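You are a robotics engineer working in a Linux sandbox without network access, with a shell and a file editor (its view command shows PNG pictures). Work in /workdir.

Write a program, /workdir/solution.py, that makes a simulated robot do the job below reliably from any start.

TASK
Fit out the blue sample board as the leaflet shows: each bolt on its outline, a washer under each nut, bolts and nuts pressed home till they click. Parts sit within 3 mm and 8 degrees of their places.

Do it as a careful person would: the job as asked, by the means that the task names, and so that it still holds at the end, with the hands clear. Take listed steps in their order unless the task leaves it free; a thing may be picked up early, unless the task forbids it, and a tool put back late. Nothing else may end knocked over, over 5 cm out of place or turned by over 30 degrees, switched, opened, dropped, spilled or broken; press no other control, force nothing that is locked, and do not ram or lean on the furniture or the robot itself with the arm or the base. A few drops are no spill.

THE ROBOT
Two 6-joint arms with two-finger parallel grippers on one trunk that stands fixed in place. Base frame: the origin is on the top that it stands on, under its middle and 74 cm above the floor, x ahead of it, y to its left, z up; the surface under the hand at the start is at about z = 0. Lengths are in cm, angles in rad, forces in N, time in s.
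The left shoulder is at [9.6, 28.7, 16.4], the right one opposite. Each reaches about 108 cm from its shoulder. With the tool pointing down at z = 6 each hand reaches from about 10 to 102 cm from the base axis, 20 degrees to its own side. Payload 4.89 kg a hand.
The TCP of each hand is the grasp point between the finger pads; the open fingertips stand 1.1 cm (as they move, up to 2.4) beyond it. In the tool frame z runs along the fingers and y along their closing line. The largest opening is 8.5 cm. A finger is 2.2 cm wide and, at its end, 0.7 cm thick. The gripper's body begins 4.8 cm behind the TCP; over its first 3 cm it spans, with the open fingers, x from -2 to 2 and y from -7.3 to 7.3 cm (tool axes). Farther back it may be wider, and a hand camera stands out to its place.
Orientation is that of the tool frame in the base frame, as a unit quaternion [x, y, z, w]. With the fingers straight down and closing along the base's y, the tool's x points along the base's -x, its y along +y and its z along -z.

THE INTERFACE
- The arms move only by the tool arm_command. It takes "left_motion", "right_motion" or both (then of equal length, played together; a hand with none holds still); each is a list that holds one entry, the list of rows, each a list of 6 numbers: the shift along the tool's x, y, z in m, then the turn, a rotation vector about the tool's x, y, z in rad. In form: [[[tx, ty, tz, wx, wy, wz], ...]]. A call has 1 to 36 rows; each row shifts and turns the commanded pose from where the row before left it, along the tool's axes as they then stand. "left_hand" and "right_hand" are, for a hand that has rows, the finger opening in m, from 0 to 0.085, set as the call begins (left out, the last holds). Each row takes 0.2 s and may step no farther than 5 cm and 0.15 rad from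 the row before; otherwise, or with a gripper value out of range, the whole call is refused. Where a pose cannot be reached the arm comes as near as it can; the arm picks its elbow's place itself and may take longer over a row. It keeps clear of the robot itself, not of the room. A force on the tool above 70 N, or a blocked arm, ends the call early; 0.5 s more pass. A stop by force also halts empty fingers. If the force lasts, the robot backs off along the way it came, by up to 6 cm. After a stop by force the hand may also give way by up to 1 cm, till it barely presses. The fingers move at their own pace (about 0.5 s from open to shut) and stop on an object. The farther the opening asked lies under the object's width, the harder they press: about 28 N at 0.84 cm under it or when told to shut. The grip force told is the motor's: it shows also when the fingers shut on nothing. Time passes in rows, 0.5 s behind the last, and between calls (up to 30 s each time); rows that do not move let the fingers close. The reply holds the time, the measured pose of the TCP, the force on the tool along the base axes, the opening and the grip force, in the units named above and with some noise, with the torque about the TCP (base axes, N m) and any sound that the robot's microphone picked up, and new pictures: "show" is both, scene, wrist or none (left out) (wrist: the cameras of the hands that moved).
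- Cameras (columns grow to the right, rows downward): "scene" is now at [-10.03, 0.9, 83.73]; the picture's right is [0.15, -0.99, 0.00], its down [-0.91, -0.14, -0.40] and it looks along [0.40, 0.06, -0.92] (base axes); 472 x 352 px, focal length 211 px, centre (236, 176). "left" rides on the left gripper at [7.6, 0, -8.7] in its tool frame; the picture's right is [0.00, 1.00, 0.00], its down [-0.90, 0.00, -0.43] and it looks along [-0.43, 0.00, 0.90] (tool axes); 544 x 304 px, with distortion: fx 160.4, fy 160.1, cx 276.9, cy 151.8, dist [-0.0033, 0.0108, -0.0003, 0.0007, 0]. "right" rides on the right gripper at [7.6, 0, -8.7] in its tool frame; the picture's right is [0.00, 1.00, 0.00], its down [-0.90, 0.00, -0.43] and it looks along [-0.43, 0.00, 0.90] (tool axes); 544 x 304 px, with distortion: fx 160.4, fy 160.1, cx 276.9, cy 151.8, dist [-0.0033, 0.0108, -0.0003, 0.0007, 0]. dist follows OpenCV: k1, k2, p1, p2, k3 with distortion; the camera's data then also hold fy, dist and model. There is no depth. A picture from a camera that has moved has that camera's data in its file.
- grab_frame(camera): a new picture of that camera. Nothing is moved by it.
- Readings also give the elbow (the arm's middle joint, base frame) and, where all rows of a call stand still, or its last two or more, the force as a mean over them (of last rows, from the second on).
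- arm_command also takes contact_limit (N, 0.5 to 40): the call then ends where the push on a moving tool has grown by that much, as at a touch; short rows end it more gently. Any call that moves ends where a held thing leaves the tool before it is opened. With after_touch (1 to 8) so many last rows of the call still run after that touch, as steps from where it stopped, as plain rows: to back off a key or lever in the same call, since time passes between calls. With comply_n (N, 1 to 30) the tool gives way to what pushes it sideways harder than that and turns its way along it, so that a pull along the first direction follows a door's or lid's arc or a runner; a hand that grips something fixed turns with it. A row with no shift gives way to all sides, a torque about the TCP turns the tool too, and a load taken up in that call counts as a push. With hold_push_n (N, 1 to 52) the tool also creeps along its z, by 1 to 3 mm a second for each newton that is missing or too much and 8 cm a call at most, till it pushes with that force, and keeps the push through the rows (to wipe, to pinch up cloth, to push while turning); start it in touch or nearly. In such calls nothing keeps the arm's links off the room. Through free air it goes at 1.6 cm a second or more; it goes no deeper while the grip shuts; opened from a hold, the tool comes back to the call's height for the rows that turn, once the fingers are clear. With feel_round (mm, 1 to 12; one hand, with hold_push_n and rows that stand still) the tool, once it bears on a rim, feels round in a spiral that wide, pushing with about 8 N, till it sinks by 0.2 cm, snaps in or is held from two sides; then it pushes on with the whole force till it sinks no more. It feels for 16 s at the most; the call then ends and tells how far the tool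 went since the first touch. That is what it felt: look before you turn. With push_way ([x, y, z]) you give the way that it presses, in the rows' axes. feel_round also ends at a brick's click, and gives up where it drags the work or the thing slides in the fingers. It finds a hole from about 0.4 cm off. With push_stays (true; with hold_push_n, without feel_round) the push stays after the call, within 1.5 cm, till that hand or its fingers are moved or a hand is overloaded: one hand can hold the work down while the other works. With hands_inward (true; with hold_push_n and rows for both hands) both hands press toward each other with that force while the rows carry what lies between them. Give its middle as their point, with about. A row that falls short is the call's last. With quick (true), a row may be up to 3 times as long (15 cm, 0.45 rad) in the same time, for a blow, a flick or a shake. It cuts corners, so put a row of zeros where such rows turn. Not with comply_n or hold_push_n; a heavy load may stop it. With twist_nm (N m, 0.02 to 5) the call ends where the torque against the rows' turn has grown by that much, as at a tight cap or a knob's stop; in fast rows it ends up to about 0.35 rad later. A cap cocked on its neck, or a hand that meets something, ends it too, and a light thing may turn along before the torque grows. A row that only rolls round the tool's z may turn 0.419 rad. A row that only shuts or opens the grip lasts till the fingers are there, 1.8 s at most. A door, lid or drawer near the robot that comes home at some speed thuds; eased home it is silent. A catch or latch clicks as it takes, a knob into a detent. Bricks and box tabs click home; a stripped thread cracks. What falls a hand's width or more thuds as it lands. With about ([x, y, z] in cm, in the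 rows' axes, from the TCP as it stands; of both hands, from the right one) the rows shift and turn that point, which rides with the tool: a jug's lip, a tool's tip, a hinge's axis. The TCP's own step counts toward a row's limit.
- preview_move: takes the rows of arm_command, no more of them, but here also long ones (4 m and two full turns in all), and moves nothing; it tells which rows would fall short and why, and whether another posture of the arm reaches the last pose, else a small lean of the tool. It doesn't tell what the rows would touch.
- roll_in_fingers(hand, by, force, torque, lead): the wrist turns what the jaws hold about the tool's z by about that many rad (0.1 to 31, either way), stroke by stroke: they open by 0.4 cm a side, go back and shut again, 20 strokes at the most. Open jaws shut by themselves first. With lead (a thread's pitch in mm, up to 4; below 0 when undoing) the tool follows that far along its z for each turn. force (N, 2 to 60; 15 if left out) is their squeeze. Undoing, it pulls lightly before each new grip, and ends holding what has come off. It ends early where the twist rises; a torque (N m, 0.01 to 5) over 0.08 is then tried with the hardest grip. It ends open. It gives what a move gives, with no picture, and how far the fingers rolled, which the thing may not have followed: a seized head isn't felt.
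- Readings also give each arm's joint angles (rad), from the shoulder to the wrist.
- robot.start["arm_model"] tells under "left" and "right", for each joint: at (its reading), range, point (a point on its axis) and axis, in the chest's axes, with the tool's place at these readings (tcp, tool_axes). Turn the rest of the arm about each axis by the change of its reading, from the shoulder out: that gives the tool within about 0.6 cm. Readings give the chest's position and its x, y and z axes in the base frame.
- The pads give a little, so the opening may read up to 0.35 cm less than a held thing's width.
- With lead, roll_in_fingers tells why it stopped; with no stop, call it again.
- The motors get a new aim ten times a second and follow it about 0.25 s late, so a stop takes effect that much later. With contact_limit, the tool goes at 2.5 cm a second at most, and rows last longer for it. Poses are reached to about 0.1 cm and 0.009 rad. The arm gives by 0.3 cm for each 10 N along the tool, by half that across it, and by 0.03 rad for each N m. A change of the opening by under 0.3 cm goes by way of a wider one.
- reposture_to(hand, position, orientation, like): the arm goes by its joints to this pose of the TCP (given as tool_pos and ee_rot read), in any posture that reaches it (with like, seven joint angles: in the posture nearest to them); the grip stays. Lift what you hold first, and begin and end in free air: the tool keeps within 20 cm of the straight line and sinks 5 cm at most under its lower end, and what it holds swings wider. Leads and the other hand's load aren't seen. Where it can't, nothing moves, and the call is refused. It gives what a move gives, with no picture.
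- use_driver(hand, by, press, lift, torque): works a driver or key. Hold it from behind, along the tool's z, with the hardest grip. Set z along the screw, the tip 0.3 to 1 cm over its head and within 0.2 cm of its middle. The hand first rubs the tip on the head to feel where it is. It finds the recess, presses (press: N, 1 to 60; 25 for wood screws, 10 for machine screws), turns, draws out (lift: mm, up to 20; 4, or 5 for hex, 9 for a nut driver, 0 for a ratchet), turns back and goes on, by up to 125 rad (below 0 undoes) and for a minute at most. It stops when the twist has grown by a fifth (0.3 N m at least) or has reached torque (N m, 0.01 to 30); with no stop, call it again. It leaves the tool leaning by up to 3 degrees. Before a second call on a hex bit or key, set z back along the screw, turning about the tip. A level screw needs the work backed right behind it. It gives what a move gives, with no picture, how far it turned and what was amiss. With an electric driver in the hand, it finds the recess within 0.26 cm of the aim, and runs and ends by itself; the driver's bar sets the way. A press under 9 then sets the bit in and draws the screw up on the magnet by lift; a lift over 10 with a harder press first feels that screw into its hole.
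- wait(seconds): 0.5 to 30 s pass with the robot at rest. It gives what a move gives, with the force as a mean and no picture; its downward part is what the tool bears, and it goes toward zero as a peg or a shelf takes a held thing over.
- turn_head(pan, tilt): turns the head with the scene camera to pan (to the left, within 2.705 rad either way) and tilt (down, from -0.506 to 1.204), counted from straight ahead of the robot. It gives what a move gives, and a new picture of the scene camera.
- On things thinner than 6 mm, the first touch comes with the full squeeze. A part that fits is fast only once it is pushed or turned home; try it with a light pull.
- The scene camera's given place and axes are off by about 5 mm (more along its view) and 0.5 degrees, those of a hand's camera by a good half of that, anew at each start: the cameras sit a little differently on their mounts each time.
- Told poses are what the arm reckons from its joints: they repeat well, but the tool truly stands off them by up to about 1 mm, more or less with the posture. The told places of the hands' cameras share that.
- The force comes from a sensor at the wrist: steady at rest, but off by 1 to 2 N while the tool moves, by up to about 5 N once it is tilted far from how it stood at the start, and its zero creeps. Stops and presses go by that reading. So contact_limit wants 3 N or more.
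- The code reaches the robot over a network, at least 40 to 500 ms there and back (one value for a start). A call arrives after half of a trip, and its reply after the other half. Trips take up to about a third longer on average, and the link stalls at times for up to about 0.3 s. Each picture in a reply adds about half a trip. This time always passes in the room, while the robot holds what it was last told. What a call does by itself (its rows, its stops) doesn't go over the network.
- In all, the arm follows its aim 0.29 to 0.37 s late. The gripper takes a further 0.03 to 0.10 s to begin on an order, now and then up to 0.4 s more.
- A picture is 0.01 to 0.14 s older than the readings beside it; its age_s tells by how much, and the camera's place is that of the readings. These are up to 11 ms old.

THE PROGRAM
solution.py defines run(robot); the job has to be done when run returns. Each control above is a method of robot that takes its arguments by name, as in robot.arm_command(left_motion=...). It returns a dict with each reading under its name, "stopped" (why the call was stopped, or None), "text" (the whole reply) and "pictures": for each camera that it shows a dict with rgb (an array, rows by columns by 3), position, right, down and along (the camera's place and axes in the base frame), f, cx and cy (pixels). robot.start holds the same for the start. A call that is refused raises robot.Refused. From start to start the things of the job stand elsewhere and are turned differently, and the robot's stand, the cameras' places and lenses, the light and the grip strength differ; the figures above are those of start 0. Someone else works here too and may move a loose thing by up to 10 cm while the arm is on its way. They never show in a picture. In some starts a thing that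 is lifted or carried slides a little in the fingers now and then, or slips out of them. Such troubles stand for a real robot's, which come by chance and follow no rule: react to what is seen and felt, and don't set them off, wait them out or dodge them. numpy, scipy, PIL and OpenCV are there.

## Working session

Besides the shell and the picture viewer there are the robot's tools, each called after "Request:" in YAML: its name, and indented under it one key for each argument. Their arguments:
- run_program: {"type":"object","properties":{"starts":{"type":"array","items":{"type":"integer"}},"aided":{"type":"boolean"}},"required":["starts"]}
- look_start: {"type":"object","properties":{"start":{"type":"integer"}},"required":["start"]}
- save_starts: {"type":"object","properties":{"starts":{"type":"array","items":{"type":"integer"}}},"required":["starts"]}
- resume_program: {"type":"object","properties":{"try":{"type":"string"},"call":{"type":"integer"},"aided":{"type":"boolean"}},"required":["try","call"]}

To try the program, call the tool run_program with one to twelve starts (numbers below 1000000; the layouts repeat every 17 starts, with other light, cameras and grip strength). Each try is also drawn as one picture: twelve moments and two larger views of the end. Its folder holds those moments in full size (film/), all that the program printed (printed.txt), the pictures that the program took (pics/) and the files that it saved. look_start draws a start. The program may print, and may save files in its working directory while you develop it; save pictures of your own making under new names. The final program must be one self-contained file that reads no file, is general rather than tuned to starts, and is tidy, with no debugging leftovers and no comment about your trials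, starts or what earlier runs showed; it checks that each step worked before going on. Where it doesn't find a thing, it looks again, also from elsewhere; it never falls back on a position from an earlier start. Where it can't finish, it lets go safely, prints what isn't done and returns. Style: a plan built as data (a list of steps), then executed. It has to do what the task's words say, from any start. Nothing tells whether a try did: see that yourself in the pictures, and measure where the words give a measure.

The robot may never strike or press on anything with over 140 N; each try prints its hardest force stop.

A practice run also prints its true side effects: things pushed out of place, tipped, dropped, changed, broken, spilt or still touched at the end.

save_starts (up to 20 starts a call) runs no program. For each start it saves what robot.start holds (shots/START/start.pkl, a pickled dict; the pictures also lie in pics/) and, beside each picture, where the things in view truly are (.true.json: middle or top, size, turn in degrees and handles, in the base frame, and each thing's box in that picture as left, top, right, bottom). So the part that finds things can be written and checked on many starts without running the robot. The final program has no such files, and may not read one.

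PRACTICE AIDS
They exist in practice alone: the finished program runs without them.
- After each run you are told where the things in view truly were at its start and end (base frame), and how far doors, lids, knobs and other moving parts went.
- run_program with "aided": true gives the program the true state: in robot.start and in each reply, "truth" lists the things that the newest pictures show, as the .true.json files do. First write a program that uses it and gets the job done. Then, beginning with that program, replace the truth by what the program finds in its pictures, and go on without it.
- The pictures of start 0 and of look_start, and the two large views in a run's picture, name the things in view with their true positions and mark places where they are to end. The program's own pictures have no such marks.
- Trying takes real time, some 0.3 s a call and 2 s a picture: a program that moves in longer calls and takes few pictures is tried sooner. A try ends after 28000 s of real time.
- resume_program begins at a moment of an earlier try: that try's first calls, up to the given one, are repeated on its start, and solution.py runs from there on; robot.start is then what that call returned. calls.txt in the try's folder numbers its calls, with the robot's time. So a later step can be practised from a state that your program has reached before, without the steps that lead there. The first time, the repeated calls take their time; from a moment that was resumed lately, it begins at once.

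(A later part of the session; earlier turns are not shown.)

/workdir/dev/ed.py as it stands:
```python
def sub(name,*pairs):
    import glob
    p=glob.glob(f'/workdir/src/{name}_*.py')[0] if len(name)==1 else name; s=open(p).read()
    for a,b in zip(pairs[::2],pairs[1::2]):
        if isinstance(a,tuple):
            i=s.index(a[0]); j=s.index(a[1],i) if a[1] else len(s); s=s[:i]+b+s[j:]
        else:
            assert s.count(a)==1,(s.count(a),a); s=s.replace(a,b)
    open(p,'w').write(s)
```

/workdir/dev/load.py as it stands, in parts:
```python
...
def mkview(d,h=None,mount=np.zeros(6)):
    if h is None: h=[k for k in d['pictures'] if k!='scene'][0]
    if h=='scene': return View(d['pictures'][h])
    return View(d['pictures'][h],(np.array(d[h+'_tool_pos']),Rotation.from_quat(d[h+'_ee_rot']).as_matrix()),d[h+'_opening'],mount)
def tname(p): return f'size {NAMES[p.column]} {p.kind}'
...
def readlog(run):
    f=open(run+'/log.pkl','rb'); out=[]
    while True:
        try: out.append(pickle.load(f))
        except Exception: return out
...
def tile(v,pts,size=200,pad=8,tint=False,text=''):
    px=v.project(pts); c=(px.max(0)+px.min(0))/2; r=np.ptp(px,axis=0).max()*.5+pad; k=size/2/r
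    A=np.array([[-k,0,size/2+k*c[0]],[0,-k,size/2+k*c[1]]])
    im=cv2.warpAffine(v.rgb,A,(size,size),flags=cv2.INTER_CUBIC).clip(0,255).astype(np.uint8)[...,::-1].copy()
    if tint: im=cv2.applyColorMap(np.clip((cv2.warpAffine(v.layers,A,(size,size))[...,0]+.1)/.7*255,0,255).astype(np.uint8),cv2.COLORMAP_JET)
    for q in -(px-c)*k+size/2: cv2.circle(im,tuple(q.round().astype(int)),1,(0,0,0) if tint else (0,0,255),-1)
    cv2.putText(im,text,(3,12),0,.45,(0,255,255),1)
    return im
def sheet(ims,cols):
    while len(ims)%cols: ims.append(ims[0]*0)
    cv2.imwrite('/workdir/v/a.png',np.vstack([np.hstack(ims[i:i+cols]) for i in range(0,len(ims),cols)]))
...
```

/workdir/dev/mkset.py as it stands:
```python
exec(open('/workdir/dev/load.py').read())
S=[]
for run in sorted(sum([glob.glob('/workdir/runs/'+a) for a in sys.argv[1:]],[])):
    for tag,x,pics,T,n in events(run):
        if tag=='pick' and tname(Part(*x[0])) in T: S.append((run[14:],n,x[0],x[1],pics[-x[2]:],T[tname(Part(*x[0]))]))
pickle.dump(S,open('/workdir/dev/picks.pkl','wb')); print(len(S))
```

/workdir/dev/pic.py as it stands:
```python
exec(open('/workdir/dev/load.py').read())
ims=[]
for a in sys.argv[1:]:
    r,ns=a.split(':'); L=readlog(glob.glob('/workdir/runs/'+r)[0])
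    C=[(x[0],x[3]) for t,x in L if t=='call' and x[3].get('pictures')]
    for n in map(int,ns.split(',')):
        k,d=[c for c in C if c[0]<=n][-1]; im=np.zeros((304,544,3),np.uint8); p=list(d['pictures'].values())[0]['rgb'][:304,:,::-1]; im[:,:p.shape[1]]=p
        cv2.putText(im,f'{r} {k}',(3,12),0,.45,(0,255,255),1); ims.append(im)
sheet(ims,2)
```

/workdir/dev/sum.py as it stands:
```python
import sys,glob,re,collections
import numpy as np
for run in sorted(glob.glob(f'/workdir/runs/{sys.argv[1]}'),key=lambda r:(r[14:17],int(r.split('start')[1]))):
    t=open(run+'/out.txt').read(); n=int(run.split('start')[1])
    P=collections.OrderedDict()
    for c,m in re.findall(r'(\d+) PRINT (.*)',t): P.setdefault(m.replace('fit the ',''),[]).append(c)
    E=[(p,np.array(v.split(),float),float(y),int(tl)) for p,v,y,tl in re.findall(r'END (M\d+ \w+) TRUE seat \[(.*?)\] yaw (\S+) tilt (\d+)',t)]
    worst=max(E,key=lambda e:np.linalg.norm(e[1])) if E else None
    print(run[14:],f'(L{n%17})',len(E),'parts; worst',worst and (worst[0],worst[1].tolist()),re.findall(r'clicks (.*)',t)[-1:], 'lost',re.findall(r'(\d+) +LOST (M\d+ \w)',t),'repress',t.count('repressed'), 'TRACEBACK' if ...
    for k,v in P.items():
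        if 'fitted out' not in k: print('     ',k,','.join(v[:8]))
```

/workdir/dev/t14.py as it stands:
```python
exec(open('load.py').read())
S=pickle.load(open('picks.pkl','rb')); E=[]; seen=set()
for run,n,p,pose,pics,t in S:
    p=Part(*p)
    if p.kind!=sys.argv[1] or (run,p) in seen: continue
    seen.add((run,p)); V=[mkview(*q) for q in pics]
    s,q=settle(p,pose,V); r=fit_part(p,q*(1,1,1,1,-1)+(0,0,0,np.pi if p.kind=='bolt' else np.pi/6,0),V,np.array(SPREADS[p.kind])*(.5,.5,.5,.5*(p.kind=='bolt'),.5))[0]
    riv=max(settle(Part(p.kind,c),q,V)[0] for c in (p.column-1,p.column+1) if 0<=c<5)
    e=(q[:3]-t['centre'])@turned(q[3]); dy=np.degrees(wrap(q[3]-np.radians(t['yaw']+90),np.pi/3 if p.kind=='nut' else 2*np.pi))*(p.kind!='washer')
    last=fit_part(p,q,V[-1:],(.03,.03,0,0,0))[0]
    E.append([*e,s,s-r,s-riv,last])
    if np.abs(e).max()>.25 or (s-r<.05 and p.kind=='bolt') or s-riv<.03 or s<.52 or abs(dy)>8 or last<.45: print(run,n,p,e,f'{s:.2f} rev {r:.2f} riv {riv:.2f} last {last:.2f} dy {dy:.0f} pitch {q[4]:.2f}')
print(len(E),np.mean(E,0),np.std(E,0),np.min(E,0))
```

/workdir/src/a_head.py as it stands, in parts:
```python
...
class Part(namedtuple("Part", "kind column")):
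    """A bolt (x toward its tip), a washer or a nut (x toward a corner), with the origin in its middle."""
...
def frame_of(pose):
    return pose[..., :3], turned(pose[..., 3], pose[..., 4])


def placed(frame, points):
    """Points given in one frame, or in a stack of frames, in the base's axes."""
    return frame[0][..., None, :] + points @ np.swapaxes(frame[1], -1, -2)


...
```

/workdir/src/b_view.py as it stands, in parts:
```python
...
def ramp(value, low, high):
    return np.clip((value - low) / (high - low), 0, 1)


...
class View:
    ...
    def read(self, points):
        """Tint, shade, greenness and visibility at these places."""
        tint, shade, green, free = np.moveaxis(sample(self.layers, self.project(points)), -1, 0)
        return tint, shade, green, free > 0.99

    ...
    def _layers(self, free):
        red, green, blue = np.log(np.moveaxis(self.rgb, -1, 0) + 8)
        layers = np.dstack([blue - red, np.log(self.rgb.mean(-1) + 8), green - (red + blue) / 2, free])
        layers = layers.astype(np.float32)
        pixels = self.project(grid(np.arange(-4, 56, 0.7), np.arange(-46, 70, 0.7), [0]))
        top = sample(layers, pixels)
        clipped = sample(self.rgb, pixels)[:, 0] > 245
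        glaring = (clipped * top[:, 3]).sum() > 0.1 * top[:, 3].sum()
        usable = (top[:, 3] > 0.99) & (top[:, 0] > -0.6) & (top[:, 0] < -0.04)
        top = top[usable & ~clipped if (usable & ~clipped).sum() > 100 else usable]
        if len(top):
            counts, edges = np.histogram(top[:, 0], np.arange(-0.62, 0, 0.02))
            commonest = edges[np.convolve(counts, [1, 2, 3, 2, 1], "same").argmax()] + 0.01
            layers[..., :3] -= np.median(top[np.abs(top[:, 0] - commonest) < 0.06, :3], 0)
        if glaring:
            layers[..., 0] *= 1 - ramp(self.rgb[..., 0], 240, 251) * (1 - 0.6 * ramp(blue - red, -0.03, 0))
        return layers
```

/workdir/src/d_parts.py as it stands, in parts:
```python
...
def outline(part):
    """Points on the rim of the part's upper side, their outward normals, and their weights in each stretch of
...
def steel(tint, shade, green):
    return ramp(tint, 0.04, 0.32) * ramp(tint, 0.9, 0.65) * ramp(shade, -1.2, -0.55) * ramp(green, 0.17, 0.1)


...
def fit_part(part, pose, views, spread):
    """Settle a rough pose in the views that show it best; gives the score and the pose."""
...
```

Request:
run_program:
  starts: [10,11,12,13,15,16,4,6,2]
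  aided: true

```text
start 10: the program ran to its end; ended at 1231 s after 763 calls; force stops 0; side effects: none; picture: runs/013_start10/film.png
truly, at the start (base frame, cm): blue sample board middle [24.9, 3.1, 2.7], turned -3.0 degrees; size ten washer middle [37.5, -27.4, 2.7], turned -97.0 degrees; size twelve washer middle [38.6, -17.8, 2.7], turned -97.0 degrees; size sixteen washer middle [36.9, -32.1, 2.8], turned -97.0 degrees; size twenty washer middle [39.2, -13.1, 2.8], turned -97.0 degrees; size twenty-four washer middle [38.1, -22.6, 2.8], turned -97.0 degrees; size ten bolt middle [35.6, 41.2, 2.3], turned -86.0 degrees; size twelve bolt middle [45.6, 31.2, 0.8], turned 137.0 degrees; size sixteen bolt middle [23.9, 28.8, 1.0], turned 87.0 degrees; size twenty nut middle [29.7, -22.9, 0.8], turned 133.0 degrees; size twenty-four nut middle [45.9, -42.4, 1.0], turned 140.0 degrees; size twenty-four bolt middle [36.0, 36.0, 3.4], turned -86.0 degrees; leaflet middle [58.4, -8.1, 13.3], turned -92.0 degrees; washer board middle [38.1, -22.6, 1.6], turned -97.0 degrees; bolt rest middle [36.0, 35.9, 2.2], turned -86.0 degrees; washer board middle [43.5, 65.5, 1.6], turned -90.0 degrees
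truly, at the end (base frame, cm): blue sample board middle [24.9, 3.2, 2.7], turned -4.0 degrees; size twelve washer middle [18.1, -1.4, 2.2], turned -102.0 degrees; size sixteen washer middle [24.3, -1.8, 2.3], turned -102.0 degrees; size twenty washer middle [30.4, -2.2, 2.3], turned -100.0 degrees; size twenty-four washer middle [36.7, -2.6, 2.3], turned -102.0 degrees; size ten nut middle [11.9, -1.1, 2.7], turned -64.0 degrees; size ten bolt middle [12.3, 5.8, 3.3], turned -4.0 degrees; size twelve nut middle [18.1, -1.4, 2.9], turned -123.0 degrees; size twelve bolt middle [18.5, 5.8, 3.4], turned -3.0 degrees; size sixteen nut middle [24.3, -1.8, 3.1], turned -64.0 degrees; size sixteen bolt middle [24.7, 5.8, 3.7], turned -3.0 degrees; size twenty nut middle [30.5, -2.2, 3.2], turned -123.0 degrees; size twenty bolt middle [31.0, 6.0, 4.0], turned -3.0 degrees; size twenty-four nut middle [36.6, -2.6, 3.5], turned -123.0 degrees; size twenty-four bolt middle [37.2, 6.3, 4.4], turned -4.0 degrees; washer board middle [38.1, -22.6, 1.6], turned -97.0 degrees

start 11: the program ran to its end; ended at 1295 s after 723 calls; force stops 0; side effects: none; picture: runs/013_start11/film.png
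truly, at the start (base frame, cm): blue sample board middle [21.2, 2.7, 2.7], turned 81.0 degrees; size ten washer middle [39.3, -35.8, 2.7], turned -90.0 degrees; size twelve washer middle [39.3, -26.2, 2.7], turned -90.0 degrees; size sixteen washer middle [39.3, -40.6, 2.8], turned -90.0 degrees; size twenty washer middle [39.2, -21.4, 2.8], turned -90.0 degrees; size twenty-four washer middle [39.3, -31.0, 2.8], turned -90.0 degrees; size ten bolt middle [35.1, 40.3, 2.3], turned -94.0 degrees; size twelve nut middle [36.5, -3.0, 0.5], turned -66.0 degrees; size twelve bolt middle [39.5, 30.9, 0.9], turned -173.0 degrees; size sixteen bolt middle [42.1, 18.5, 1.0], turned 166.0 degrees; size twenty nut middle [49.2, -26.9, 0.8], turned 114.0 degrees; size twenty bolt middle [25.2, 32.5, 1.3], turned -174.0 degrees; size twenty-four nut middle [25.6, -39.3, 1.0], turned -85.0 degrees; size twenty-four bolt middle [46.7, 40.0, 1.7], turned -71.0 degrees; leaflet middle [61.4, 3.0, 13.3], turned -90.0 degrees; washer board middle [39.3, -31.0, 1.6], turned -90.0 degrees
truly, at the end (base frame, cm): blue sample board middle [21.1, 2.7, 2.7], turned 81.0 degrees; size twelve washer middle [25.2, -4.5, 2.2], turned -9.0 degrees; size sixteen washer middle [26.1, 1.7, 2.3], turned -8.0 degrees; size twenty washer middle [26.9, 7.7, 2.3], turned -8.0 degrees; size twenty-four washer middle [28.0, 14.0, 2.3], turned -9.0 degrees; size ten nut middle [24.2, -10.6, 2.7], turned -39.0 degrees; size ten bolt middle [17.3, -9.6, 3.3], turned 82.0 degrees; size twelve nut middle [25.1, -4.5, 2.9], turned -39.0 degrees; size twelve bolt middle [18.0, -3.4, 3.4], turned 81.0 degrees; size sixteen nut middle [26.0, 1.6, 3.1], turned 82.0 degrees; size sixteen bolt middle [18.5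, 2.8, 3.7], turned 81.0 degrees; size twenty nut middle [27.0, 7.8, 3.2], turned 142.0 degrees; size twenty bolt middle [18.8, 9.0, 4.0], turned 81.0 degrees; size twenty-four nut middle [27.9, 13.9, 3.5], turned -39.0 degrees; size twenty-four bolt middle [19.1, 15.2, 4.4], turned 82.0 degrees; bolt rest middle [34.5, 35.2, 2.2], turned -95.0 degrees

start 12: the program ran to its end; ended at 1367 s after 733 calls; force stops 0; side effects: none; picture: runs/013_start12/film.png
truly, at the start (base frame, cm): blue sample board middle [20.1, 7.7, 2.7], turned -90.0 degrees; size ten washer middle [39.0, -23.3, 2.7], turned -89.0 degrees; size twelve washer middle [38.8, -13.7, 2.7], turned -89.0 degrees; size sixteen washer middle [39.1, -28.1, 2.8], turned -89.0 degrees; size twenty washer middle [38.7, -8.9, 2.8], turned -89.0 degrees; size twenty-four washer middle [38.9, -18.5, 2.8], turned -89.0 degrees; size ten bolt middle [33.6, 48.6, 2.3], turned -81.0 degrees; size twelve bolt middle [42.1, 44.6, 0.8], turned -73.0 degrees; size sixteen nut middle [55.1, -29.0, 0.7], turned 26.0 degrees; size twenty nut middle [42.6, -43.4, 0.8], turned -146.0 degrees; size twenty bolt middle [35.9, 33.8, 3.1], turned -81.0 degrees; size twenty-four nut middle [22.6, -18.4, 1.0], turned -142.0 degrees; size twenty-four bolt middle [21.9, 40.7, 1.7], turned -16.0 degrees; leaflet middle [54.7, -1.4, 13.3], turned -94.0 degrees; washer board middle [38.9, -18.5, 1.6], turned -89.0 degrees; bolt rest middle [34.4, 43.4, 2.2], turned -81.0 degrees
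truly, at the end (base frame, cm): blue sample board middle [20.1, 7.7, 2.7], turned -90.0 degrees; size ten washer middle [15.1, 20.4, 2.2], turned -178.0 degrees; size twelve washer middle [15.2, 14.1, 2.2], turned -178.0 degrees; size sixteen washer middle [15.2, 7.9, 2.3], turned 32.0 degrees; size twenty washer middle [15.1, 1.7, 2.3], turned 2.0 degrees; size twenty-four washer middle [15.2, -4.4, 2.3], turned 2.0 degrees; size ten nut middle [15.1, 20.3, 2.7], turned -90.0 degrees; size ten bolt middle [22.0, 20.4, 3.3], turned -90.0 degrees; size twelve nut middle [15.1, 14.1, 2.9], turned 151.0 degrees; size twelve bolt middle [22.3, 14.2, 3.4], turned -90.0 degrees; size sixteen nut middle [15.1, 7.9, 3.1], turned -29.0 degrees; size sixteen bolt middle [22.7, 8.0, 3.7], turned -90.0 degrees; size twenty nut middle [15.1, 1.7, 3.2], turned -149.0 degrees; size twenty bolt middle [23.4, 1.8, 4.0], turned -90.0 degrees; size twenty-four nut middle [15.2, -4.5, 3.5], turned -150.0 degrees; size twenty-four bolt middle [24.0, -4.4, 4.4], turned -90.0 degrees

start 13: the program ran to its end; ended at 2322 s after 1301 calls; force stops 0; side effects: none; picture: runs/013_start13/film.png
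truly, at the start (base frame, cm): blue sample board middle [32.4, 3.2, 2.7], turned -89.0 degrees; size ten washer middle [38.8, -34.0, 2.7], turned -87.0 degrees; size twelve washer middle [38.3, -24.4, 2.7], turned -87.0 degrees; size sixteen washer middle [39.0, -38.8, 2.8], turned -87.0 degrees; size twenty washer middle [38.1, -19.6, 2.8], turned -87.0 degrees; size twenty-four washer middle [38.6, -29.2, 2.8], turned -87.0 degrees; size ten nut middle [49.5, -47.9, 0.4], turned -173.0 degrees; size ten bolt middle [35.7, 40.0, 2.3], turned -91.0 degrees; size twelve nut middle [45.6, -3.9, 0.5], turned 28.0 degrees; size twelve bolt middle [43.4, 44.4, 0.8], turned -168.0 degrees; size twenty nut middle [11.5, -21.1, 0.8], turned -138.0 degrees; size twenty bolt middle [25.3, 25.7, 1.3], turned -152.0 degrees; size twenty-four nut middle [28.8, -26.9, 1.0], turned -41.0 degrees; size twenty-four bolt middle [23.6, 37.2, 1.7], turned 80.0 degrees; leaflet middle [61.4, 3.0, 13.3], turned -90.0 degrees; washer board middle [38.6, -29.2, 1.6], turned -87.0 degrees
truly, at the end (base frame, cm): blue sample board middle [32.4, 3.2, 2.7], turned -89.0 degrees; size sixteen washer middle [39.0, -39.0, 2.8], turned -96.0 degrees; size twenty washer middle [27.5, -2.8, 2.3], turned -176.0 degrees; size twenty-four washer middle [27.5, -9.0, 2.3], turned 4.0 degrees; size ten bolt middle [34.2, 15.9, 3.3], turned -89.0 degrees; size twelve bolt middle [34.6, 9.7, 3.4], turned -89.0 degrees; size sixteen bolt middle [35.0, 3.5, 3.7], turned -90.0 degrees; size twenty nut middle [27.5, -2.8, 3.2], turned -150.0 degrees; size twenty bolt middle [35.7, -2.7, 4.0], turned -89.0 degrees; size twenty-four nut middle [27.5, -9.0, 3.5], turned -29.0 degrees; size twenty-four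 bolt middle [36.4, -8.9, 4.4], turned -89.0 degrees; washer board middle [38.5, -29.4, 1.6], turned -86.0 degrees; leaflet middle [61.4, 3.0, 13.3], turned -90.0 degrees

start 15: the program ran to its end; ended at 1152 s after 692 calls; force stops 0; side effects: none; picture: runs/013_start15/film.png
truly, at the start (base frame, cm): blue sample board middle [33.5, 13.0, 2.7], turned -90.0 degrees; size ten washer middle [39.7, -23.0, 2.7], turned -75.0 degrees; size twelve washer middle [37.2, -13.7, 2.7], turned -75.0 degrees; size sixteen washer middle [40.9, -27.6, 2.8], turned -75.0 degrees; size twenty washer middle [35.9, -9.1, 2.8], turned -75.0 degrees; size twenty-four washer middle [38.4, -18.4, 2.8], turned -75.0 degrees; size ten bolt middle [35.5, 50.0, 2.3], turned -90.0 degrees; size sixteen nut middle [39.1, -39.8, 0.7], turned 173.0 degrees; size sixteen bolt middle [34.3, 62.8, 1.0], turned 108.0 degrees; size twenty nut middle [27.6, -16.3, 0.8], turned 178.0 degrees; size twenty-four nut middle [12.9, 4.9, 1.0], turned -87.0 degrees; size twenty-four bolt middle [47.6, 47.2, 1.7], turned -51.0 degrees; leaflet middle [57.2, 17.5, 13.3], turned -89.0 degrees; washer board middle [38.4, -18.4, 1.6], turned -75.0 degrees; bolt rest middle [35.5, 44.8, 2.2], turned -90.0 degrees; pivot washer middle [43.5, 67.4, 2.8], turned -90.0 degrees
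truly, at the end (base frame, cm): blue sample board middle [33.5, 13.0, 2.7], turned -90.0 degrees; size twelve washer middle [28.4, 19.4, 2.2], turned -164.0 degrees; size sixteen washer middle [28.4, 13.2, 2.3], turned -14.0 degrees; size twenty washer middle [28.5, 7.0, 2.3], turned 15.0 degrees; size twenty-four washer middle [28.6, 0.8, 2.3], turned -15.0 degrees; size ten nut middle [28.4, 25.6, 2.7], turned 150.0 degrees; size ten bolt middle [35.4, 25.7, 3.3], turned -90.0 degrees; size twelve nut middle [28.5, 19.4, 2.9], turned -150.0 degrees; size twelve bolt middle [35.7, 19.5, 3.4], turned -90.0 degrees; size sixteen nut middle [28.5, 13.2, 3.1], turned 151.0 degrees; size sixteen bolt middle [36.1, 13.3, 3.7], turned 90.0 degrees; size twenty nut middle [28.5, 7.0, 3.2], turned -150.0 degrees; size twenty bolt middle [36.8, 7.1, 4.1], turned -89.0 degrees; size twenty-four nut middle [28.5, 0.8, 3.5], turned -30.0 degrees; size twenty-four bolt middle [37.4, 0.9, 4.4], turned -90.0 degrees; leaflet middle [57.2, 17.5, 13.3], turned -89.0 degrees

start 16: the program ran to its end; ended at 1181 s after 721 calls; force stops 0; side effects: none; picture: runs/013_start16/film.png
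truly, at the start (base frame, cm): blue sample board middle [30.1, 2.1, 2.7], turned -89.0 degrees; size sixteen washer middle [32.6, -42.7, 2.8], turned -95.0 degrees; size twenty washer middle [34.5, -23.6, 2.8], turned -95.0 degrees; size twenty-four washer middle [33.6, -33.2, 2.8], turned -95.0 degrees; size ten bolt middle [30.5, 40.1, 2.3], turned -90.0 degrees; size twelve nut middle [45.7, -26.2, 0.5], turned 59.0 degrees; size twelve bolt middle [20.5, 36.9, 0.8], turned -131.0 degrees; size sixteen nut middle [12.7, -23.3, 0.7], turned 64.0 degrees; size sixteen bolt middle [36.2, 47.9, 1.7], turned 115.0 degrees; size twenty nut middle [47.9, -33.0, 0.8], turned -175.0 degrees; size twenty bolt middle [40.2, 27.3, 1.3], turned -76.0 degrees; size twenty-four nut middle [9.6, -8.0, 1.0], turned 52.0 degrees; size twenty-four bolt middle [19.8, 30.1, 1.7], turned -85.0 degrees; leaflet middle [53.6, -0.5, 13.3], turned -86.0 degrees; washer board middle [33.6, -33.2, 1.6], turned -95.0 degrees
truly, at the end (base frame, cm): blue sample board middle [30.2, 2.1, 2.7], turned -89.0 degrees; size twelve washer middle [25.1, 8.5, 2.2], turned -5.0 degrees; size sixteen washer middle [25.3, 2.3, 2.3], turned -5.0 degrees; size twenty washer middle [25.4, -4.0, 2.3], turned 175.0 degrees; size twenty-four washer middle [25.6, -10.1, 2.3], turned -5.0 degrees; size ten nut middle [24.9, 14.7, 2.7], turned -28.0 degrees; size ten bolt middle [31.8, 14.9, 3.3], turned -89.0 degrees; size twelve nut middle [25.0, 8.5, 2.9], turned 152.0 degrees; size twelve bolt middle [32.3, 8.7, 3.4], turned -89.0 degrees; size sixteen nut middle [25.2, 2.3, 3.1], turned 151.0 degrees; size sixteen bolt middle [32.8, 2.5, 3.7], turned -88.0 degrees; size twenty nut middle [25.4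, -3.9, 3.2], turned -148.0 degrees; size twenty bolt middle [33.6, -3.7, 4.0], turned -88.0 degrees; size twenty-four nut middle [25.5, -10.1, 3.5], turned -28.0 degrees; size twenty-four bolt middle [34.4, -9.9, 4.4], turned -88.0 degrees; leaflet middle [53.6, -0.5, 13.3], turned -86.0 degrees

start 4: the program ran to its end; ended at 1215 s after 672 calls; force stops 0; side effects: none; picture: runs/013_start4/film.png
truly, at the start (base frame, cm): blue sample board middle [22.4, -10.8, 2.7], turned -80.0 degrees; size ten washer middle [41.5, -42.8, 2.7], turned -85.0 degrees; size twelve washer middle [40.7, -33.2, 2.7], turned -85.0 degrees; size sixteen washer middle [41.9, -47.5, 2.8], turned -85.0 degrees; size twenty washer middle [40.2, -28.4, 2.8], turned -85.0 degrees; size twenty-four washer middle [41.1, -38.0, 2.8], turned -85.0 degrees; size ten nut middle [48.5, -28.6, 0.4], turned -116.0 degrees; size ten bolt middle [40.6, 34.0, 2.3], turned -88.0 degrees; size twelve nut middle [27.3, -36.3, 0.5], turned 26.0 degrees; size twelve bolt middle [24.3, 23.2, 0.8], turned 5.0 degrees; size sixteen nut middle [39.2, -6.8, 0.7], turned 161.0 degrees; size sixteen bolt middle [46.7, 8.8, 1.0], turned 30.0 degrees; size twenty nut middle [29.2, -41.0, 0.8], turned -101.0 degrees; size twenty bolt middle [26.4, 15.2, 1.3], turned -101.0 degrees; size twenty-four nut middle [45.3, -7.0, 1.0], turned -63.0 degrees; size twenty-four bolt middle [39.4, 43.1, 1.5], turned 0.0 degrees
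truly, at the end (base frame, cm): blue sample board middle [22.4, -10.8, 2.7], turned -80.0 degrees; size ten washer middle [15.2, 0.9, 2.2], turned -13.0 degrees; size twelve washer middle [16.4, -5.2, 2.2], turned -163.0 degrees; size sixteen washer middle [17.4, -11.3, 2.3], turned 17.0 degrees; size twenty washer middle [18.6, -17.5, 2.3], turned -164.0 degrees; size twenty-four washer middle [19.7, -23.6, 2.3], turned 17.0 degrees; size ten nut middle [15.2, 0.8, 2.7], turned -141.0 degrees; size ten bolt middle [22.1, 2.0, 3.4], turned -79.0 degrees; size twelve nut middle [16.3, -5.3, 2.9], turned 101.0 degrees; size twelve bolt middle [23.4, -4.0, 3.4], turned -80.0 degrees; size sixteen nut middle [17.4, -11.4, 3.1], turned -140.0 degrees; size sixteen bolt middle [24.9, -10.0, 3.7], turned -80.0 degrees; size twenty nut middle [18.5, -17.5, 3.2], turned -20.0 degrees; size twenty bolt middle [26.6, -16.0, 4.0], turned -80.0 degrees; size twenty-four nut middle [19.6, -23.6, 3.5], turned -20.0 degrees; size twenty-four bolt middle [28.3, -22.0, 4.4], turned -79.0 degrees

start 6: the program ran to its end; ended at 1177 s after 784 calls; force stops 0; side effects: none; picture: runs/013_start6/film.png
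truly, at the start (base frame, cm): blue sample board middle [38.6, 13.6, 2.7], turned -88.0 degrees; size ten washer middle [41.1, -24.2, 2.7], turned -84.0 degrees; size twelve washer middle [40.0, -14.6, 2.7], turned -84.0 degrees; size sixteen washer middle [41.6, -29.0, 2.8], turned -84.0 degrees; size twenty washer middle [39.5, -9.9, 2.8], turned -84.0 degrees; size twenty-four washer middle [40.6, -19.4, 2.8], turned -84.0 degrees; size ten nut middle [40.9, -41.6, 0.4], turned 140.0 degrees; size ten bolt middle [36.0, 49.7, 2.3], turned -86.0 degrees; size twelve bolt middle [46.8, 40.0, 0.8], turned -131.0 degrees; size sixteen bolt middle [42.3, 55.5, 1.6], turned 90.0 degrees; size twenty nut middle [19.2, -16.4, 0.8], turned 156.0 degrees; size twenty bolt middle [21.2, 43.7, 1.3], turned 15.0 degrees; size twenty-four bolt middle [31.0, 58.9, 1.5], turned -86.0 degrees; leaflet middle [61.4, 13.0, 13.3], turned -90.0 degrees; washer board middle [40.6, -19.4, 1.6], turned -84.0 degrees; bolt rest middle [36.4, 44.4, 2.2], turned -86.0 degrees
truly, at the end (base frame, cm): blue sample board middle [38.6, 13.6, 2.7], turned -88.0 degrees; size ten washer middle [33.2, 26.1, 2.2], turned -20.0 degrees; size twelve washer middle [33.4, 20.0, 2.2], turned 17.0 degrees; size sixteen washer middle [33.6, 13.7, 2.3], turned -21.0 degrees; size twenty washer middle [33.8, 7.6, 2.3], turned 9.0 degrees; size twenty-four washer middle [34.0, 1.3, 2.3], turned 10.0 degrees; size ten nut middle [33.2, 26.1, 2.7], turned 152.0 degrees; size ten bolt middle [40.1, 26.4, 3.3], turned -88.0 degrees; size twelve nut middle [33.4, 19.9, 2.9], turned 91.0 degrees; size twelve bolt middle [40.6, 20.2, 3.4], turned 22.0 degrees; size sixteen nut middle [33.6, 13.8, 3.1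], turned 92.0 degrees; size sixteen bolt middle [41.2, 14.0, 3.7], turned -88.0 degrees; size twenty nut middle [33.8, 7.6, 3.2], turned -149.0 degrees; size twenty bolt middle [42.0, 7.8, 4.1], turned -89.0 degrees; size twenty-four nut middle [34.0, 1.4, 3.5], turned 92.0 degrees; size twenty-four bolt middle [42.9, 1.6, 4.4], turned -89.0 degrees

start 2: the program ran to its end; ended at 1301 s after 806 calls; force stops 0; side effects: none; picture: runs/013_start2/film.png
truly, at the start (base frame, cm): blue sample board middle [20.8, 3.8, 2.7], turned 94.0 degrees; size twenty washer middle [34.0, -19.9, 2.8], turned -83.0 degrees; size twenty-four washer middle [35.2, -29.5, 2.8], turned -83.0 degrees; size ten nut middle [42.9, -25.5, 0.4], turned 58.0 degrees; size ten bolt middle [30.9, 40.4, 2.3], turned -92.0 degrees; size twelve bolt middle [41.8, 36.2, 0.8], turned -63.0 degrees; size sixteen bolt middle [28.8, 50.6, 1.0], turned 143.0 degrees; size twenty nut middle [0.8, -29.6, 0.8], turned 175.0 degrees; size twenty bolt middle [38.3, 7.1, 1.3], turned 48.0 degrees; size twenty-four nut middle [22.5, -24.6, 1.0], turned 42.0 degrees; size twenty-four bolt middle [21.1, 29.3, 1.7], turned 26.0 degrees; leaflet middle [56.4, 3.0, 13.3], turned -90.0 degrees; bolt rest middle [30.6, 35.2, 2.2], turned -92.0 degrees; washer board middle [35.2, -29.5, 1.6], turned -83.0 degrees
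truly, at the end (base frame, cm): blue sample board middle [20.8, 3.8, 2.7], turned 94.0 degrees; size ten washer middle [26.6, -8.6, 2.2], turned -18.0 degrees; size twelve washer middle [26.2, -2.4, 2.2], turned -167.0 degrees; size sixteen washer middle [25.7, 3.8, 2.3], turned 13.0 degrees; size twenty washer middle [25.4, 10.0, 2.3], turned 12.0 degrees; size twenty-four washer middle [25.1, 16.2, 2.3], turned 13.0 degrees; size ten nut middle [26.6, -8.6, 2.7], turned 34.0 degrees; size ten bolt middle [19.7, -9.0, 3.3], turned 94.0 degrees; size twelve nut middle [26.2, -2.4, 2.9], turned -146.0 degrees; size twelve bolt middle [19.0, -2.8, 3.4], turned -86.0 degrees; size sixteen nut middle [25.8, 3.8, 3.1], turned -86.0 degrees; size sixteen bolt middle [18.2, 3.3, 3.7], turned 93.0 degrees; size twenty nut middle [25.4, 10.0, 3.2], turned -146.0 degrees; size twenty bolt middle [17.2, 9.5, 4.0], turned 94.0 degrees; size twenty-four nut middle [25.0, 16.2, 3.5], turned 94.0 degrees; size twenty-four bolt middle [16.2, 15.6, 4.4], turned 94.0 degrees
```

```bash
cd /workdir && python3 dev/sum.py '013*'
```

```text
013_start2 (L2) 15 parts; worst ('M24 washer', [-0.04, -0.15, 0.03]) ['10 short 0'] lost [('231', 'M12 b')] repress 2 
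      M12 bolt: the left arm was stopped 230
      M12 nut: it has moved 687
      M10 nut: it isn't where it was seen 749
013_start4 (L4) 15 parts; worst ('M10 bolt', [0.03, 0.01, 0.13]) ['10 short 0'] lost [] repress 1 
013_start6 (L6) 15 parts; worst ('M24 nut', [-0.08, -0.02, 0.08]) ['10 short 0'] lost [('236', 'M12 b'), ('274', 'M12 b')] repress 1 
      M12 bolt: the left arm was stopped 235,273
      M24 nut: it has moved 590
013_start10 (L10) 15 parts; worst ('M10 bolt', [-0.06, -0.21, 0.03]) ['10 short 0'] lost [('708', 'M10 n')] repress 2 
      M10 nut: it didn't go home 700
013_start11 (L11) 15 parts; worst ('M12 washer', [0.02, -0.18, 0.01]) ['10 short 0'] lost [('171', 'M16 b')] repress 0 
      M16 bolt: the right arm was stopped 170
      M12 bolt: the fingers don't get down beside it 247
013_start12 (L12) 15 parts; worst ('M16 washer', [0.09, 0.1, 0.08]) ['10 short 0'] lost [] repress 3 
013_start13 (L13) 0 parts; worst None ['5 short 0'] lost [('874', 'M20 n')] repress 0 
      M16 washer: it isn't where it was seen 379
      M16 washer: neither hand reaches it 428
      M16 washer: there is no room to take it 481,518,625,662,699,736
      M24 nut: it has moved 758
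      M20 nut: it didn't go home 866
      M20 nut: it isn't where it was seen 920
      M20 nut: it has moved 987
      M16 nut: its washer is missing 1053,1058,1063,1068,1153,1158,1163,1168
      see that all bolts and nuts have clicked: there is no room to take it 1221,1274
      CAPPED 1301
013_start15 (L15) 15 parts; worst ('M16 washer', [0.09, -0.1, 0.08]) ['10 short 0'] lost [] repress 2 
013_start16 (L16) 15 parts; worst ('M24 washer', [0.01, 0.19, 0.03]) ['10 short 0'] lost [] repress 2 
      M20 nut: it has moved 548
```

```bash
cd /workdir && cat > dev/show.sh <<'E'
#!/bin/bash
# run from to
awk -v a=$2 -v b=$3 '$1+0>=a && $1+0<=b' /workdir/runs/$1/out.txt | grep -v "> preview\|board \[" | sed 's/  */ /g; s/\[ /[/g; s/TRUE //' | cut -c1-${4:-150}
E
chmod +x dev/show.sh; dev/show.sh 013_start13 355 482; echo; dev/show.sh 013_start13 830 880;  echo; dev/show.sh 013_start10 680 700; python3 dev/pic.py 013_start15:692 013_start6:784 013_start2:806 013_start13:378,480,758
```

```text
 356 grip 3.67 miss [0.02 -0. 0.07] F [0.7 -0.4 0.5]
 364 over seat [0.01 0.1 2.68] yaw -87.0 tilt 1 F [0.2 -0.1 -0.4]
 366 in [-0.03 0.02 0.51] F [0.1 -0.6 0.9]
 370 done 0 seat [0. -0. 0.08] yaw -87.0 tilt 0
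 370 fit the M16 washer
 370 candidate 0.79 rival 0.46 doubt 0.0 [39.04 -38.84 2.66 0. 0. ] err [0.04 -0.04 -0.14] yaw 0 tilt 0
 373 grasp right 0.42 [-0.32 30.4 4.33 -1.25 0. 0. ] 4.1 [0. 0. 1.67] 0
 379 candidate 0.60 rival 0.42 doubt 0.0 [38.97 -38.76 2.88 0. 0. ] err [-0.03 0.04 0.08] yaw 0 tilt 0
 379 PRINT fit the M16 washer: it isn't where it was seen
 394 candidate 0.58 rival 0.53 doubt 0.0 [13.4 -21.89 2.53 0. 0. ] err [-25.6 16.91 -0.27] yaw 0 tilt 0
 423 candidate 0.76 rival 0.68 doubt 0.0 [27.22 15.61 1.79 0. 0. ] err [-11.78 54.41 -1.01] yaw 0 tilt 0
 428 PRINT fit the M16 washer: neither hand reaches it
 443 candidate 0.59 rival 0.54 doubt 0.0 [13.43 -21.9 2.56 0. 0. ] err [-25.57 16.9 -0.24] yaw 0 tilt 0
 472 candidate 0.76 rival 0.67 doubt 0.2 [27.24 15.58 1.75 0. 0. ] err [-11.76 54.38 -1.05] yaw 0 tilt 0
 472 candidate 0.74 rival 0.68 doubt 0.0 [27.11 10.47 2.86 0. 0. ] err [-11.89 49.27 0.06] yaw 0 tilt 0
 475 grasp left -0.14 [-0.62 35.53 4.52 0.1 0. 0. ] 4.1 [0. 0. 1.67] 0
 481 candidate 0.80 rival 0.48 doubt 0.0 [27.32 9.62 2.01 0. 0. ] err [-11.68 48.42 -0.79] yaw 0 tilt 0
 481 PRINT fit the M16 washer: there is no room to take it

 830 grasp right 1.61 [-0.33 30.58 2.47 -0.27 0. 0. ] 4.1 [0. 0. 1.67] 0
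 833 exact 0.78 [39.55 -39.23 0.8 0.67 0. ] err [10.79 -31.6 0. ] yaw 26 tilt 0
 842 grip 2.92 miss [0.01 -0.01 1.27] F [1.2 1. 3.4]
 850 over seat [18.02 -16.32 -2.37] yaw -49.0 tilt 0 F [1.2 -1. 0.3]
 852 in [0.03 0.01 -0.26] F [0.1 0.3 0.7]
 852 press [27.52 -2.8 5.84] [0.1 0.3 0.7] 0
 853 press [27.51 -2.81 5.73] [-0.1 0. 0.4] 0
 854 press [27.52 -2.81 5.5 ] [0.2 -0.1 0.2] 0
 855 press [27.53 -2.8 5.46] [0.3 -0.3 1.3] 0
 856 press [27.53 -2.79 5.46] [-0.5 -1.7 6. ] 0
 857 press [27.53 -2.78 5.43] [-1.2 -1.8 8. ] 0
 858 press [27.52 -2.76 5.3 ] [0. 1. 10.1] 0
 859 press [27.53 -2.76 5.23] [-1.5 0.9 11.5] 0
 860 press [27.5 -2.77 5.12] [0.4 0.7 11.8] 0
 861 press [27.54 -2.76 4.91] [-1.3 0.5 11.6] 0
 862 press [27.5 -2.77 4.83] [-0.2 -2.7 12.2] 0
 863 press [27.5 -2.78 4.78] [-2.6 -0.8 15.9] 0
 864 press [27.49 -2.78 4.76] [-1. -1.2 19.1] 0
 865 press [27.49 -2.77 4.76] [-1.7 -1.5 21.8] 0
 866 eased [-0.2 -0.3 14.2] 0
 866 PRINT fit the M20 nut: it didn't go home
 874 LOST M20 nut [39.66 -39.27 4.59] 2.88

 681 grip 1.68 miss [-0.01 -0.04 0.01] F [-0.3 -0.4 -0.5]
 691 over seat [0.03 0.13 2.13] yaw 60.0 tilt 1 F [-0.7 -0.4 -0.8]
 693 in [-0.01 0.05 -0.1 ] F [-0.1 0. 2.4]
 693 press [12.02 -1.19 4.78] [-0.1 0. 2.4] 0
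 694 press [12.01 -1.19 4.73] [-0.1 0.2 4.5] 0
 695 press [12.01 -1.19 4.73] [-0.8 1.7 9.3] 0
 696 press [12.02 -1.19 4.73] [-1.7 2.8 12. ] 0
 697 press [12.02 -1.2 4.72] [-1.7 3.2 14.7] 0
 698 press [12. -1.19 4.72] [0.2 2. 19.3] 0
 699 press [12. -1.19 4.71] [0. 3. 22.1] 0
 700 eased [1.2 0.9 14.3] 0
 700 PRINT fit the M10 nut: it didn't go home
```

View /workdir/v/a.png

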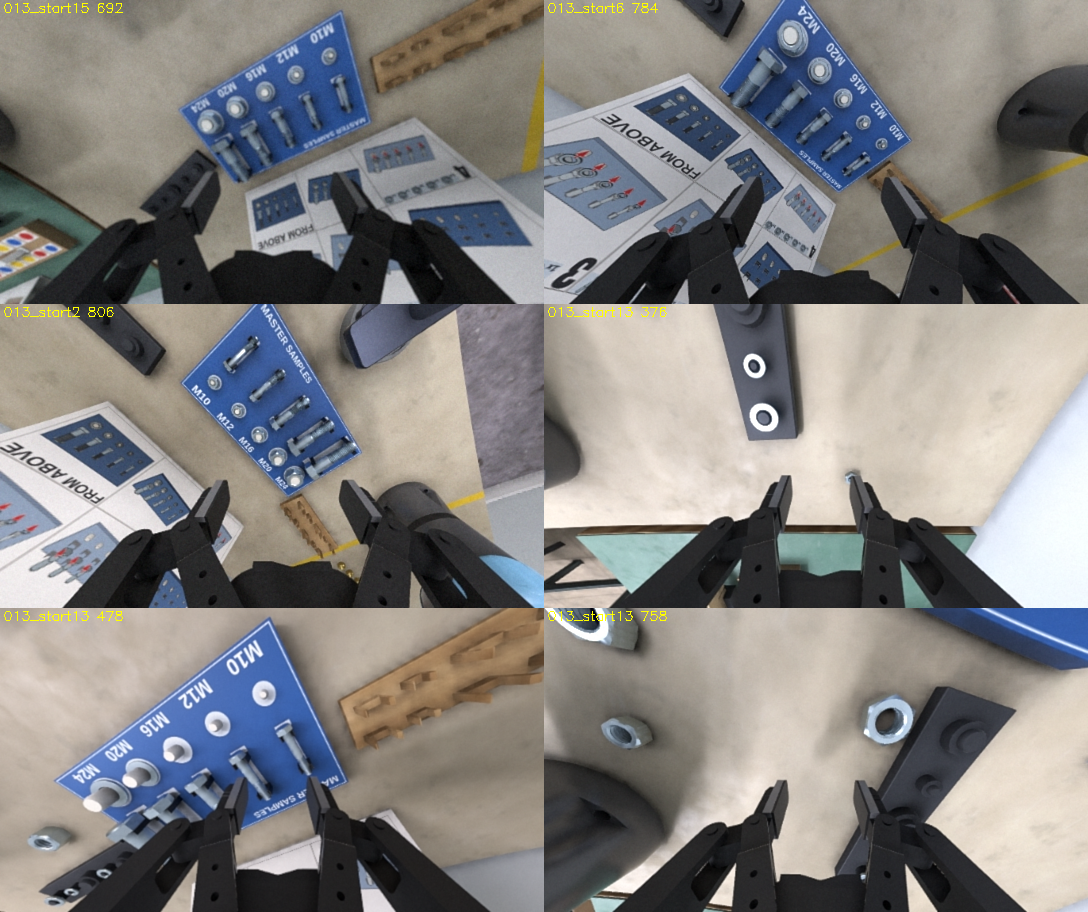

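```bash
cd /workdir && python3 dev/mkset.py '012*' '013*' && cat > dev/t17.py <<'E'
exec(open('/workdir/dev/load.py').read())
ims=[]
for a in sys.argv[1:]:
    r,n,kind,c=a.split(':'); p=Part(kind,int(c)); L=readlog('/workdir/runs/'+r); M={}; T={}; P=[]
    for tag,x in L:
        if tag=='mount': M[x[0]]=x[1]
        if tag=='call':
            if x[0]>int(n): break
            for t in x[3].get('truth') or []: T[t['name']]=t
            if x[3].get('pictures'): P.append(x[3])
    t=T[tname(p)]; pose=np.array([*t['centre'],np.radians(t['yaw']+90),0])
    for d in P[-2:]:
        h=list(d['pictures'])[0]; v=mkview(d,h,M[h]); s,q=fit_part(p,pose,[v],(.1,.1,0,0,0)); pts=placed(frame_of(q),outline(p)[0])
        ims+= [tile(v,pts[::2],160,14,text=f'{r[9:]} {s:.2f}'),tile(v,pts[::2],160,14,tint=True)]
sheet(ims,8)
E
python3 dev/t17.py 013_start2:687:nut:1 013_start2:749:nut:0 013_start6:590:nut:4 013_start13:758:nut:4 013_start16:548:nut:3 013_start13:379:washer:2 013_start13:987:nut:3 013_start13:348:washer:3
```

```text
217
```

View /workdir/v/a.png

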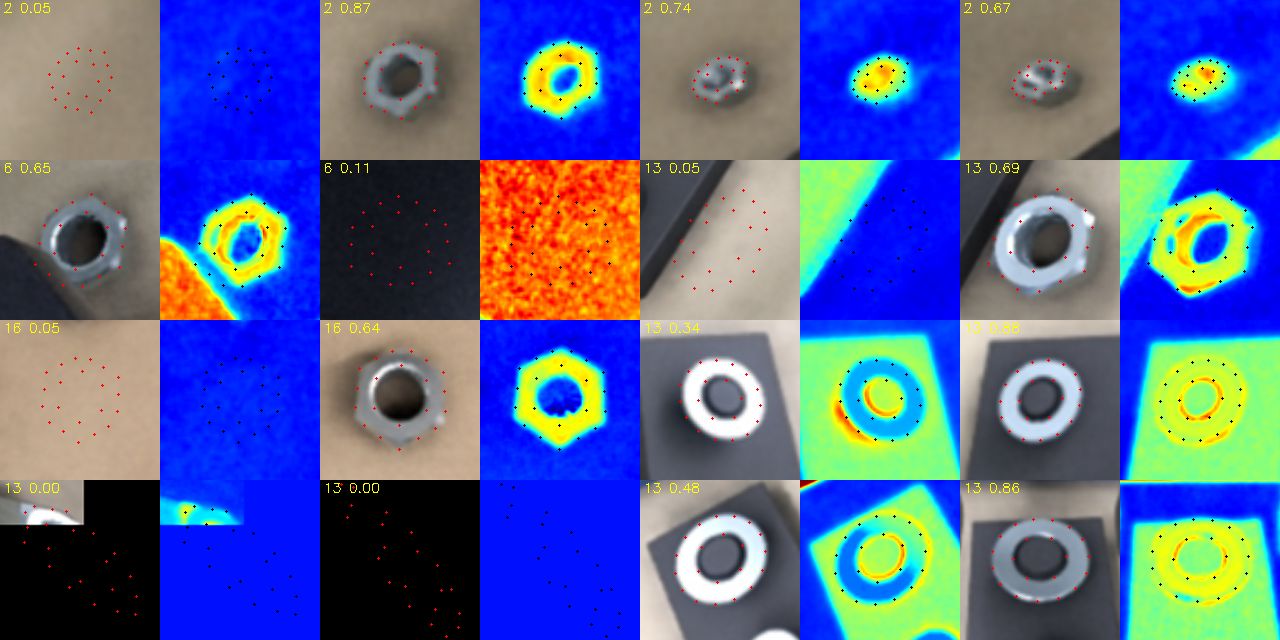

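```bash
cd /workdir && dev/show.sh 013_start2 738 775 | head -12; python3 - <<'E'
exec(open('/workdir/dev/ed.py').read())
sub('b',"""        return layers
""","""        # Broad glare is the table's; narrow white highlights are steel.
        narrow = cv2.morphologyEx(layers[..., 1], cv2.MORPH_TOPHAT, np.ones((17, 17), np.uint8))
        highlight = ramp(narrow, 0.15, 0.4) * ramp(self.rgb.min(-1), 190, 225)
        layers[..., 0] += highlight * np.maximum(0.33 - layers[..., 0], 0)
        return layers
""")
E
cd dev; (python3 t14.py washer > a.txt; python3 t14.py nut >> a.txt) & python3 t14.py bolt > b.txt; wait; cat a.txt b.txt
```

```text
 739 done 1 seat [-0.07 0.05 0.08] yaw -240.0 tilt 0
 739 fit the M10 nut
 739 candidate 0.80 rival 0.00 doubt 0.0 [22.05 -38.45 0.4 0.29 0. ] err [-23.7 -6.39 0. ] yaw -11 tilt 0
 742 grasp left -0.57 [-1.21 80.94 2.54 0.46 0. 0. ] 2.8 [0. 0. 2.14] 0
 749 PRINT fit the M10 nut: it isn't where it was seen
 764 candidate 0.68 rival 0.00 doubt 0.0 [42.87 -25.52 0.4 0.6 0. ] err [-0.04 0. 0. ] yaw 6 tilt 0
 770 grasp right -0.54 [0.08 38.12 2.54 0.51 0. 0. ] 2.8 [0. 0. 2.14] 0
64 [-0.005  0.001 -0.028  0.915  0.     0.458  0.932] [0.052 0.051 0.054 0.037 0.002 0.098 0.036] [-0.143 -0.097 -0.149  0.812 -0.003  0.214  0.824]
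012_start10 720 M12 nut [ 0.068 -0.005  0.   ] 0.81 rev 0.78 riv 0.80 last 0.82 dy -0 pitch 0.00
012_start12 1395 M12 nut [-0.01  -0.094  0.   ] 0.74 rev 0.70 riv 0.73 last 0.70 dy -1 pitch 0.00
012_start14 630 M12 nut [-0.048 -0.048  0.   ] 0.80 rev 0.76 riv 0.80 last 0.83 dy 1 pitch 0.00
013_start10 639 M12 nut [0.077 0.036 0.   ] 0.84 rev 0.81 riv 0.83 last 0.81 dy 1 pitch 0.00
013_start11 661 M12 nut [0.026 0.059 0.   ] 0.83 rev 0.80 riv 0.83 last 0.85 dy -1 pitch 0.00
013_start12 658 M12 nut [-0.005 -0.106  0.   ] 0.77 rev 0.74 riv 0.76 last 0.71 dy -0 pitch 0.00
013_start13 758 M24 nut [-2.261 -6.905 -0.05 ] 0.36 rev 0.31 riv 0.35 last 0.05 dy 6 pitch 0.00
013_start13 833 M20 nut [  3.175 -33.381   0.   ] 0.54 rev 0.52 riv 0.40 last 0.78 dy -20 pitch 0.00
013_start13 1087 M12 nut [0.017 0.003 0.   ] 0.79 rev 0.76 riv 0.79 last 0.80 dy 1 pitch 0.00
013_start16 548 M20 nut [5.123 0.041 0.   ] 0.44 rev 0.40 riv 0.32 last 0.05 dy 2 pitch 0.00
013_start16 655 M12 nut [-0.067 -0.059  0.   ] 0.78 rev 0.75 riv 0.77 last 0.78 dy -0 pitch 0.00
013_start2 687 M12 nut [-1.737 -5.757  0.   ] 0.48 rev 0.47 riv 0.50 last 0.05 dy -9 pitch 0.00
013_start4 607 M12 nut [-0.039  0.057  0.   ] 0.77 rev 0.75 riv 0.75 last 0.79 dy -2 pitch 0.00
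013_start6 590 M24 nut [-0.05  -0.035 -0.05 ] 0.42 rev 0.37 riv 0.36 last 0.10 dy -2 pitch 0.00
013_start6 719 M12 nut [-0.026 -0.     0.   ] 0.78 rev 0.74 riv 0.77 last 0.84 dy 3 pitch 0.00
64 [ 0.057 -0.72  -0.02   0.754  0.057  0.211  0.735] [0.833 4.261 0.024 0.103 0.03  0.119 0.185] [ -2.261 -33.381  -0.05    0.359   0.011  -0.013   0.05 ]
012_start0 224 M12 bolt [-0.101 -0.047  0.038] 0.73 rev 0.52 riv 0.70 last 0.71 dy -2 pitch 0.04
013_start15 191 M16 bolt [0.007 0.065 0.085] 0.78 rev 0.52 riv 0.66 last 0.80 dy -178 pitch 0.04
013_start4 73 M24 bolt [ 0.192 -0.089  0.102] 0.69 rev 0.55 riv 0.56 last 0.69 dy 90 pitch 0.08
013_start6 184 M16 bolt [ 0.189 -0.075 -0.077] 0.79 rev 0.78 riv 0.68 last 0.75 dy 176 pitch -0.05
65 [ 0.053  0.011 -0.015  0.788  0.231  0.155  0.764] [0.077 0.049 0.069 0.05  0.105 0.056 0.047] [-0.101 -0.09  -0.173  0.692  0.006  0.029  0.669]
```

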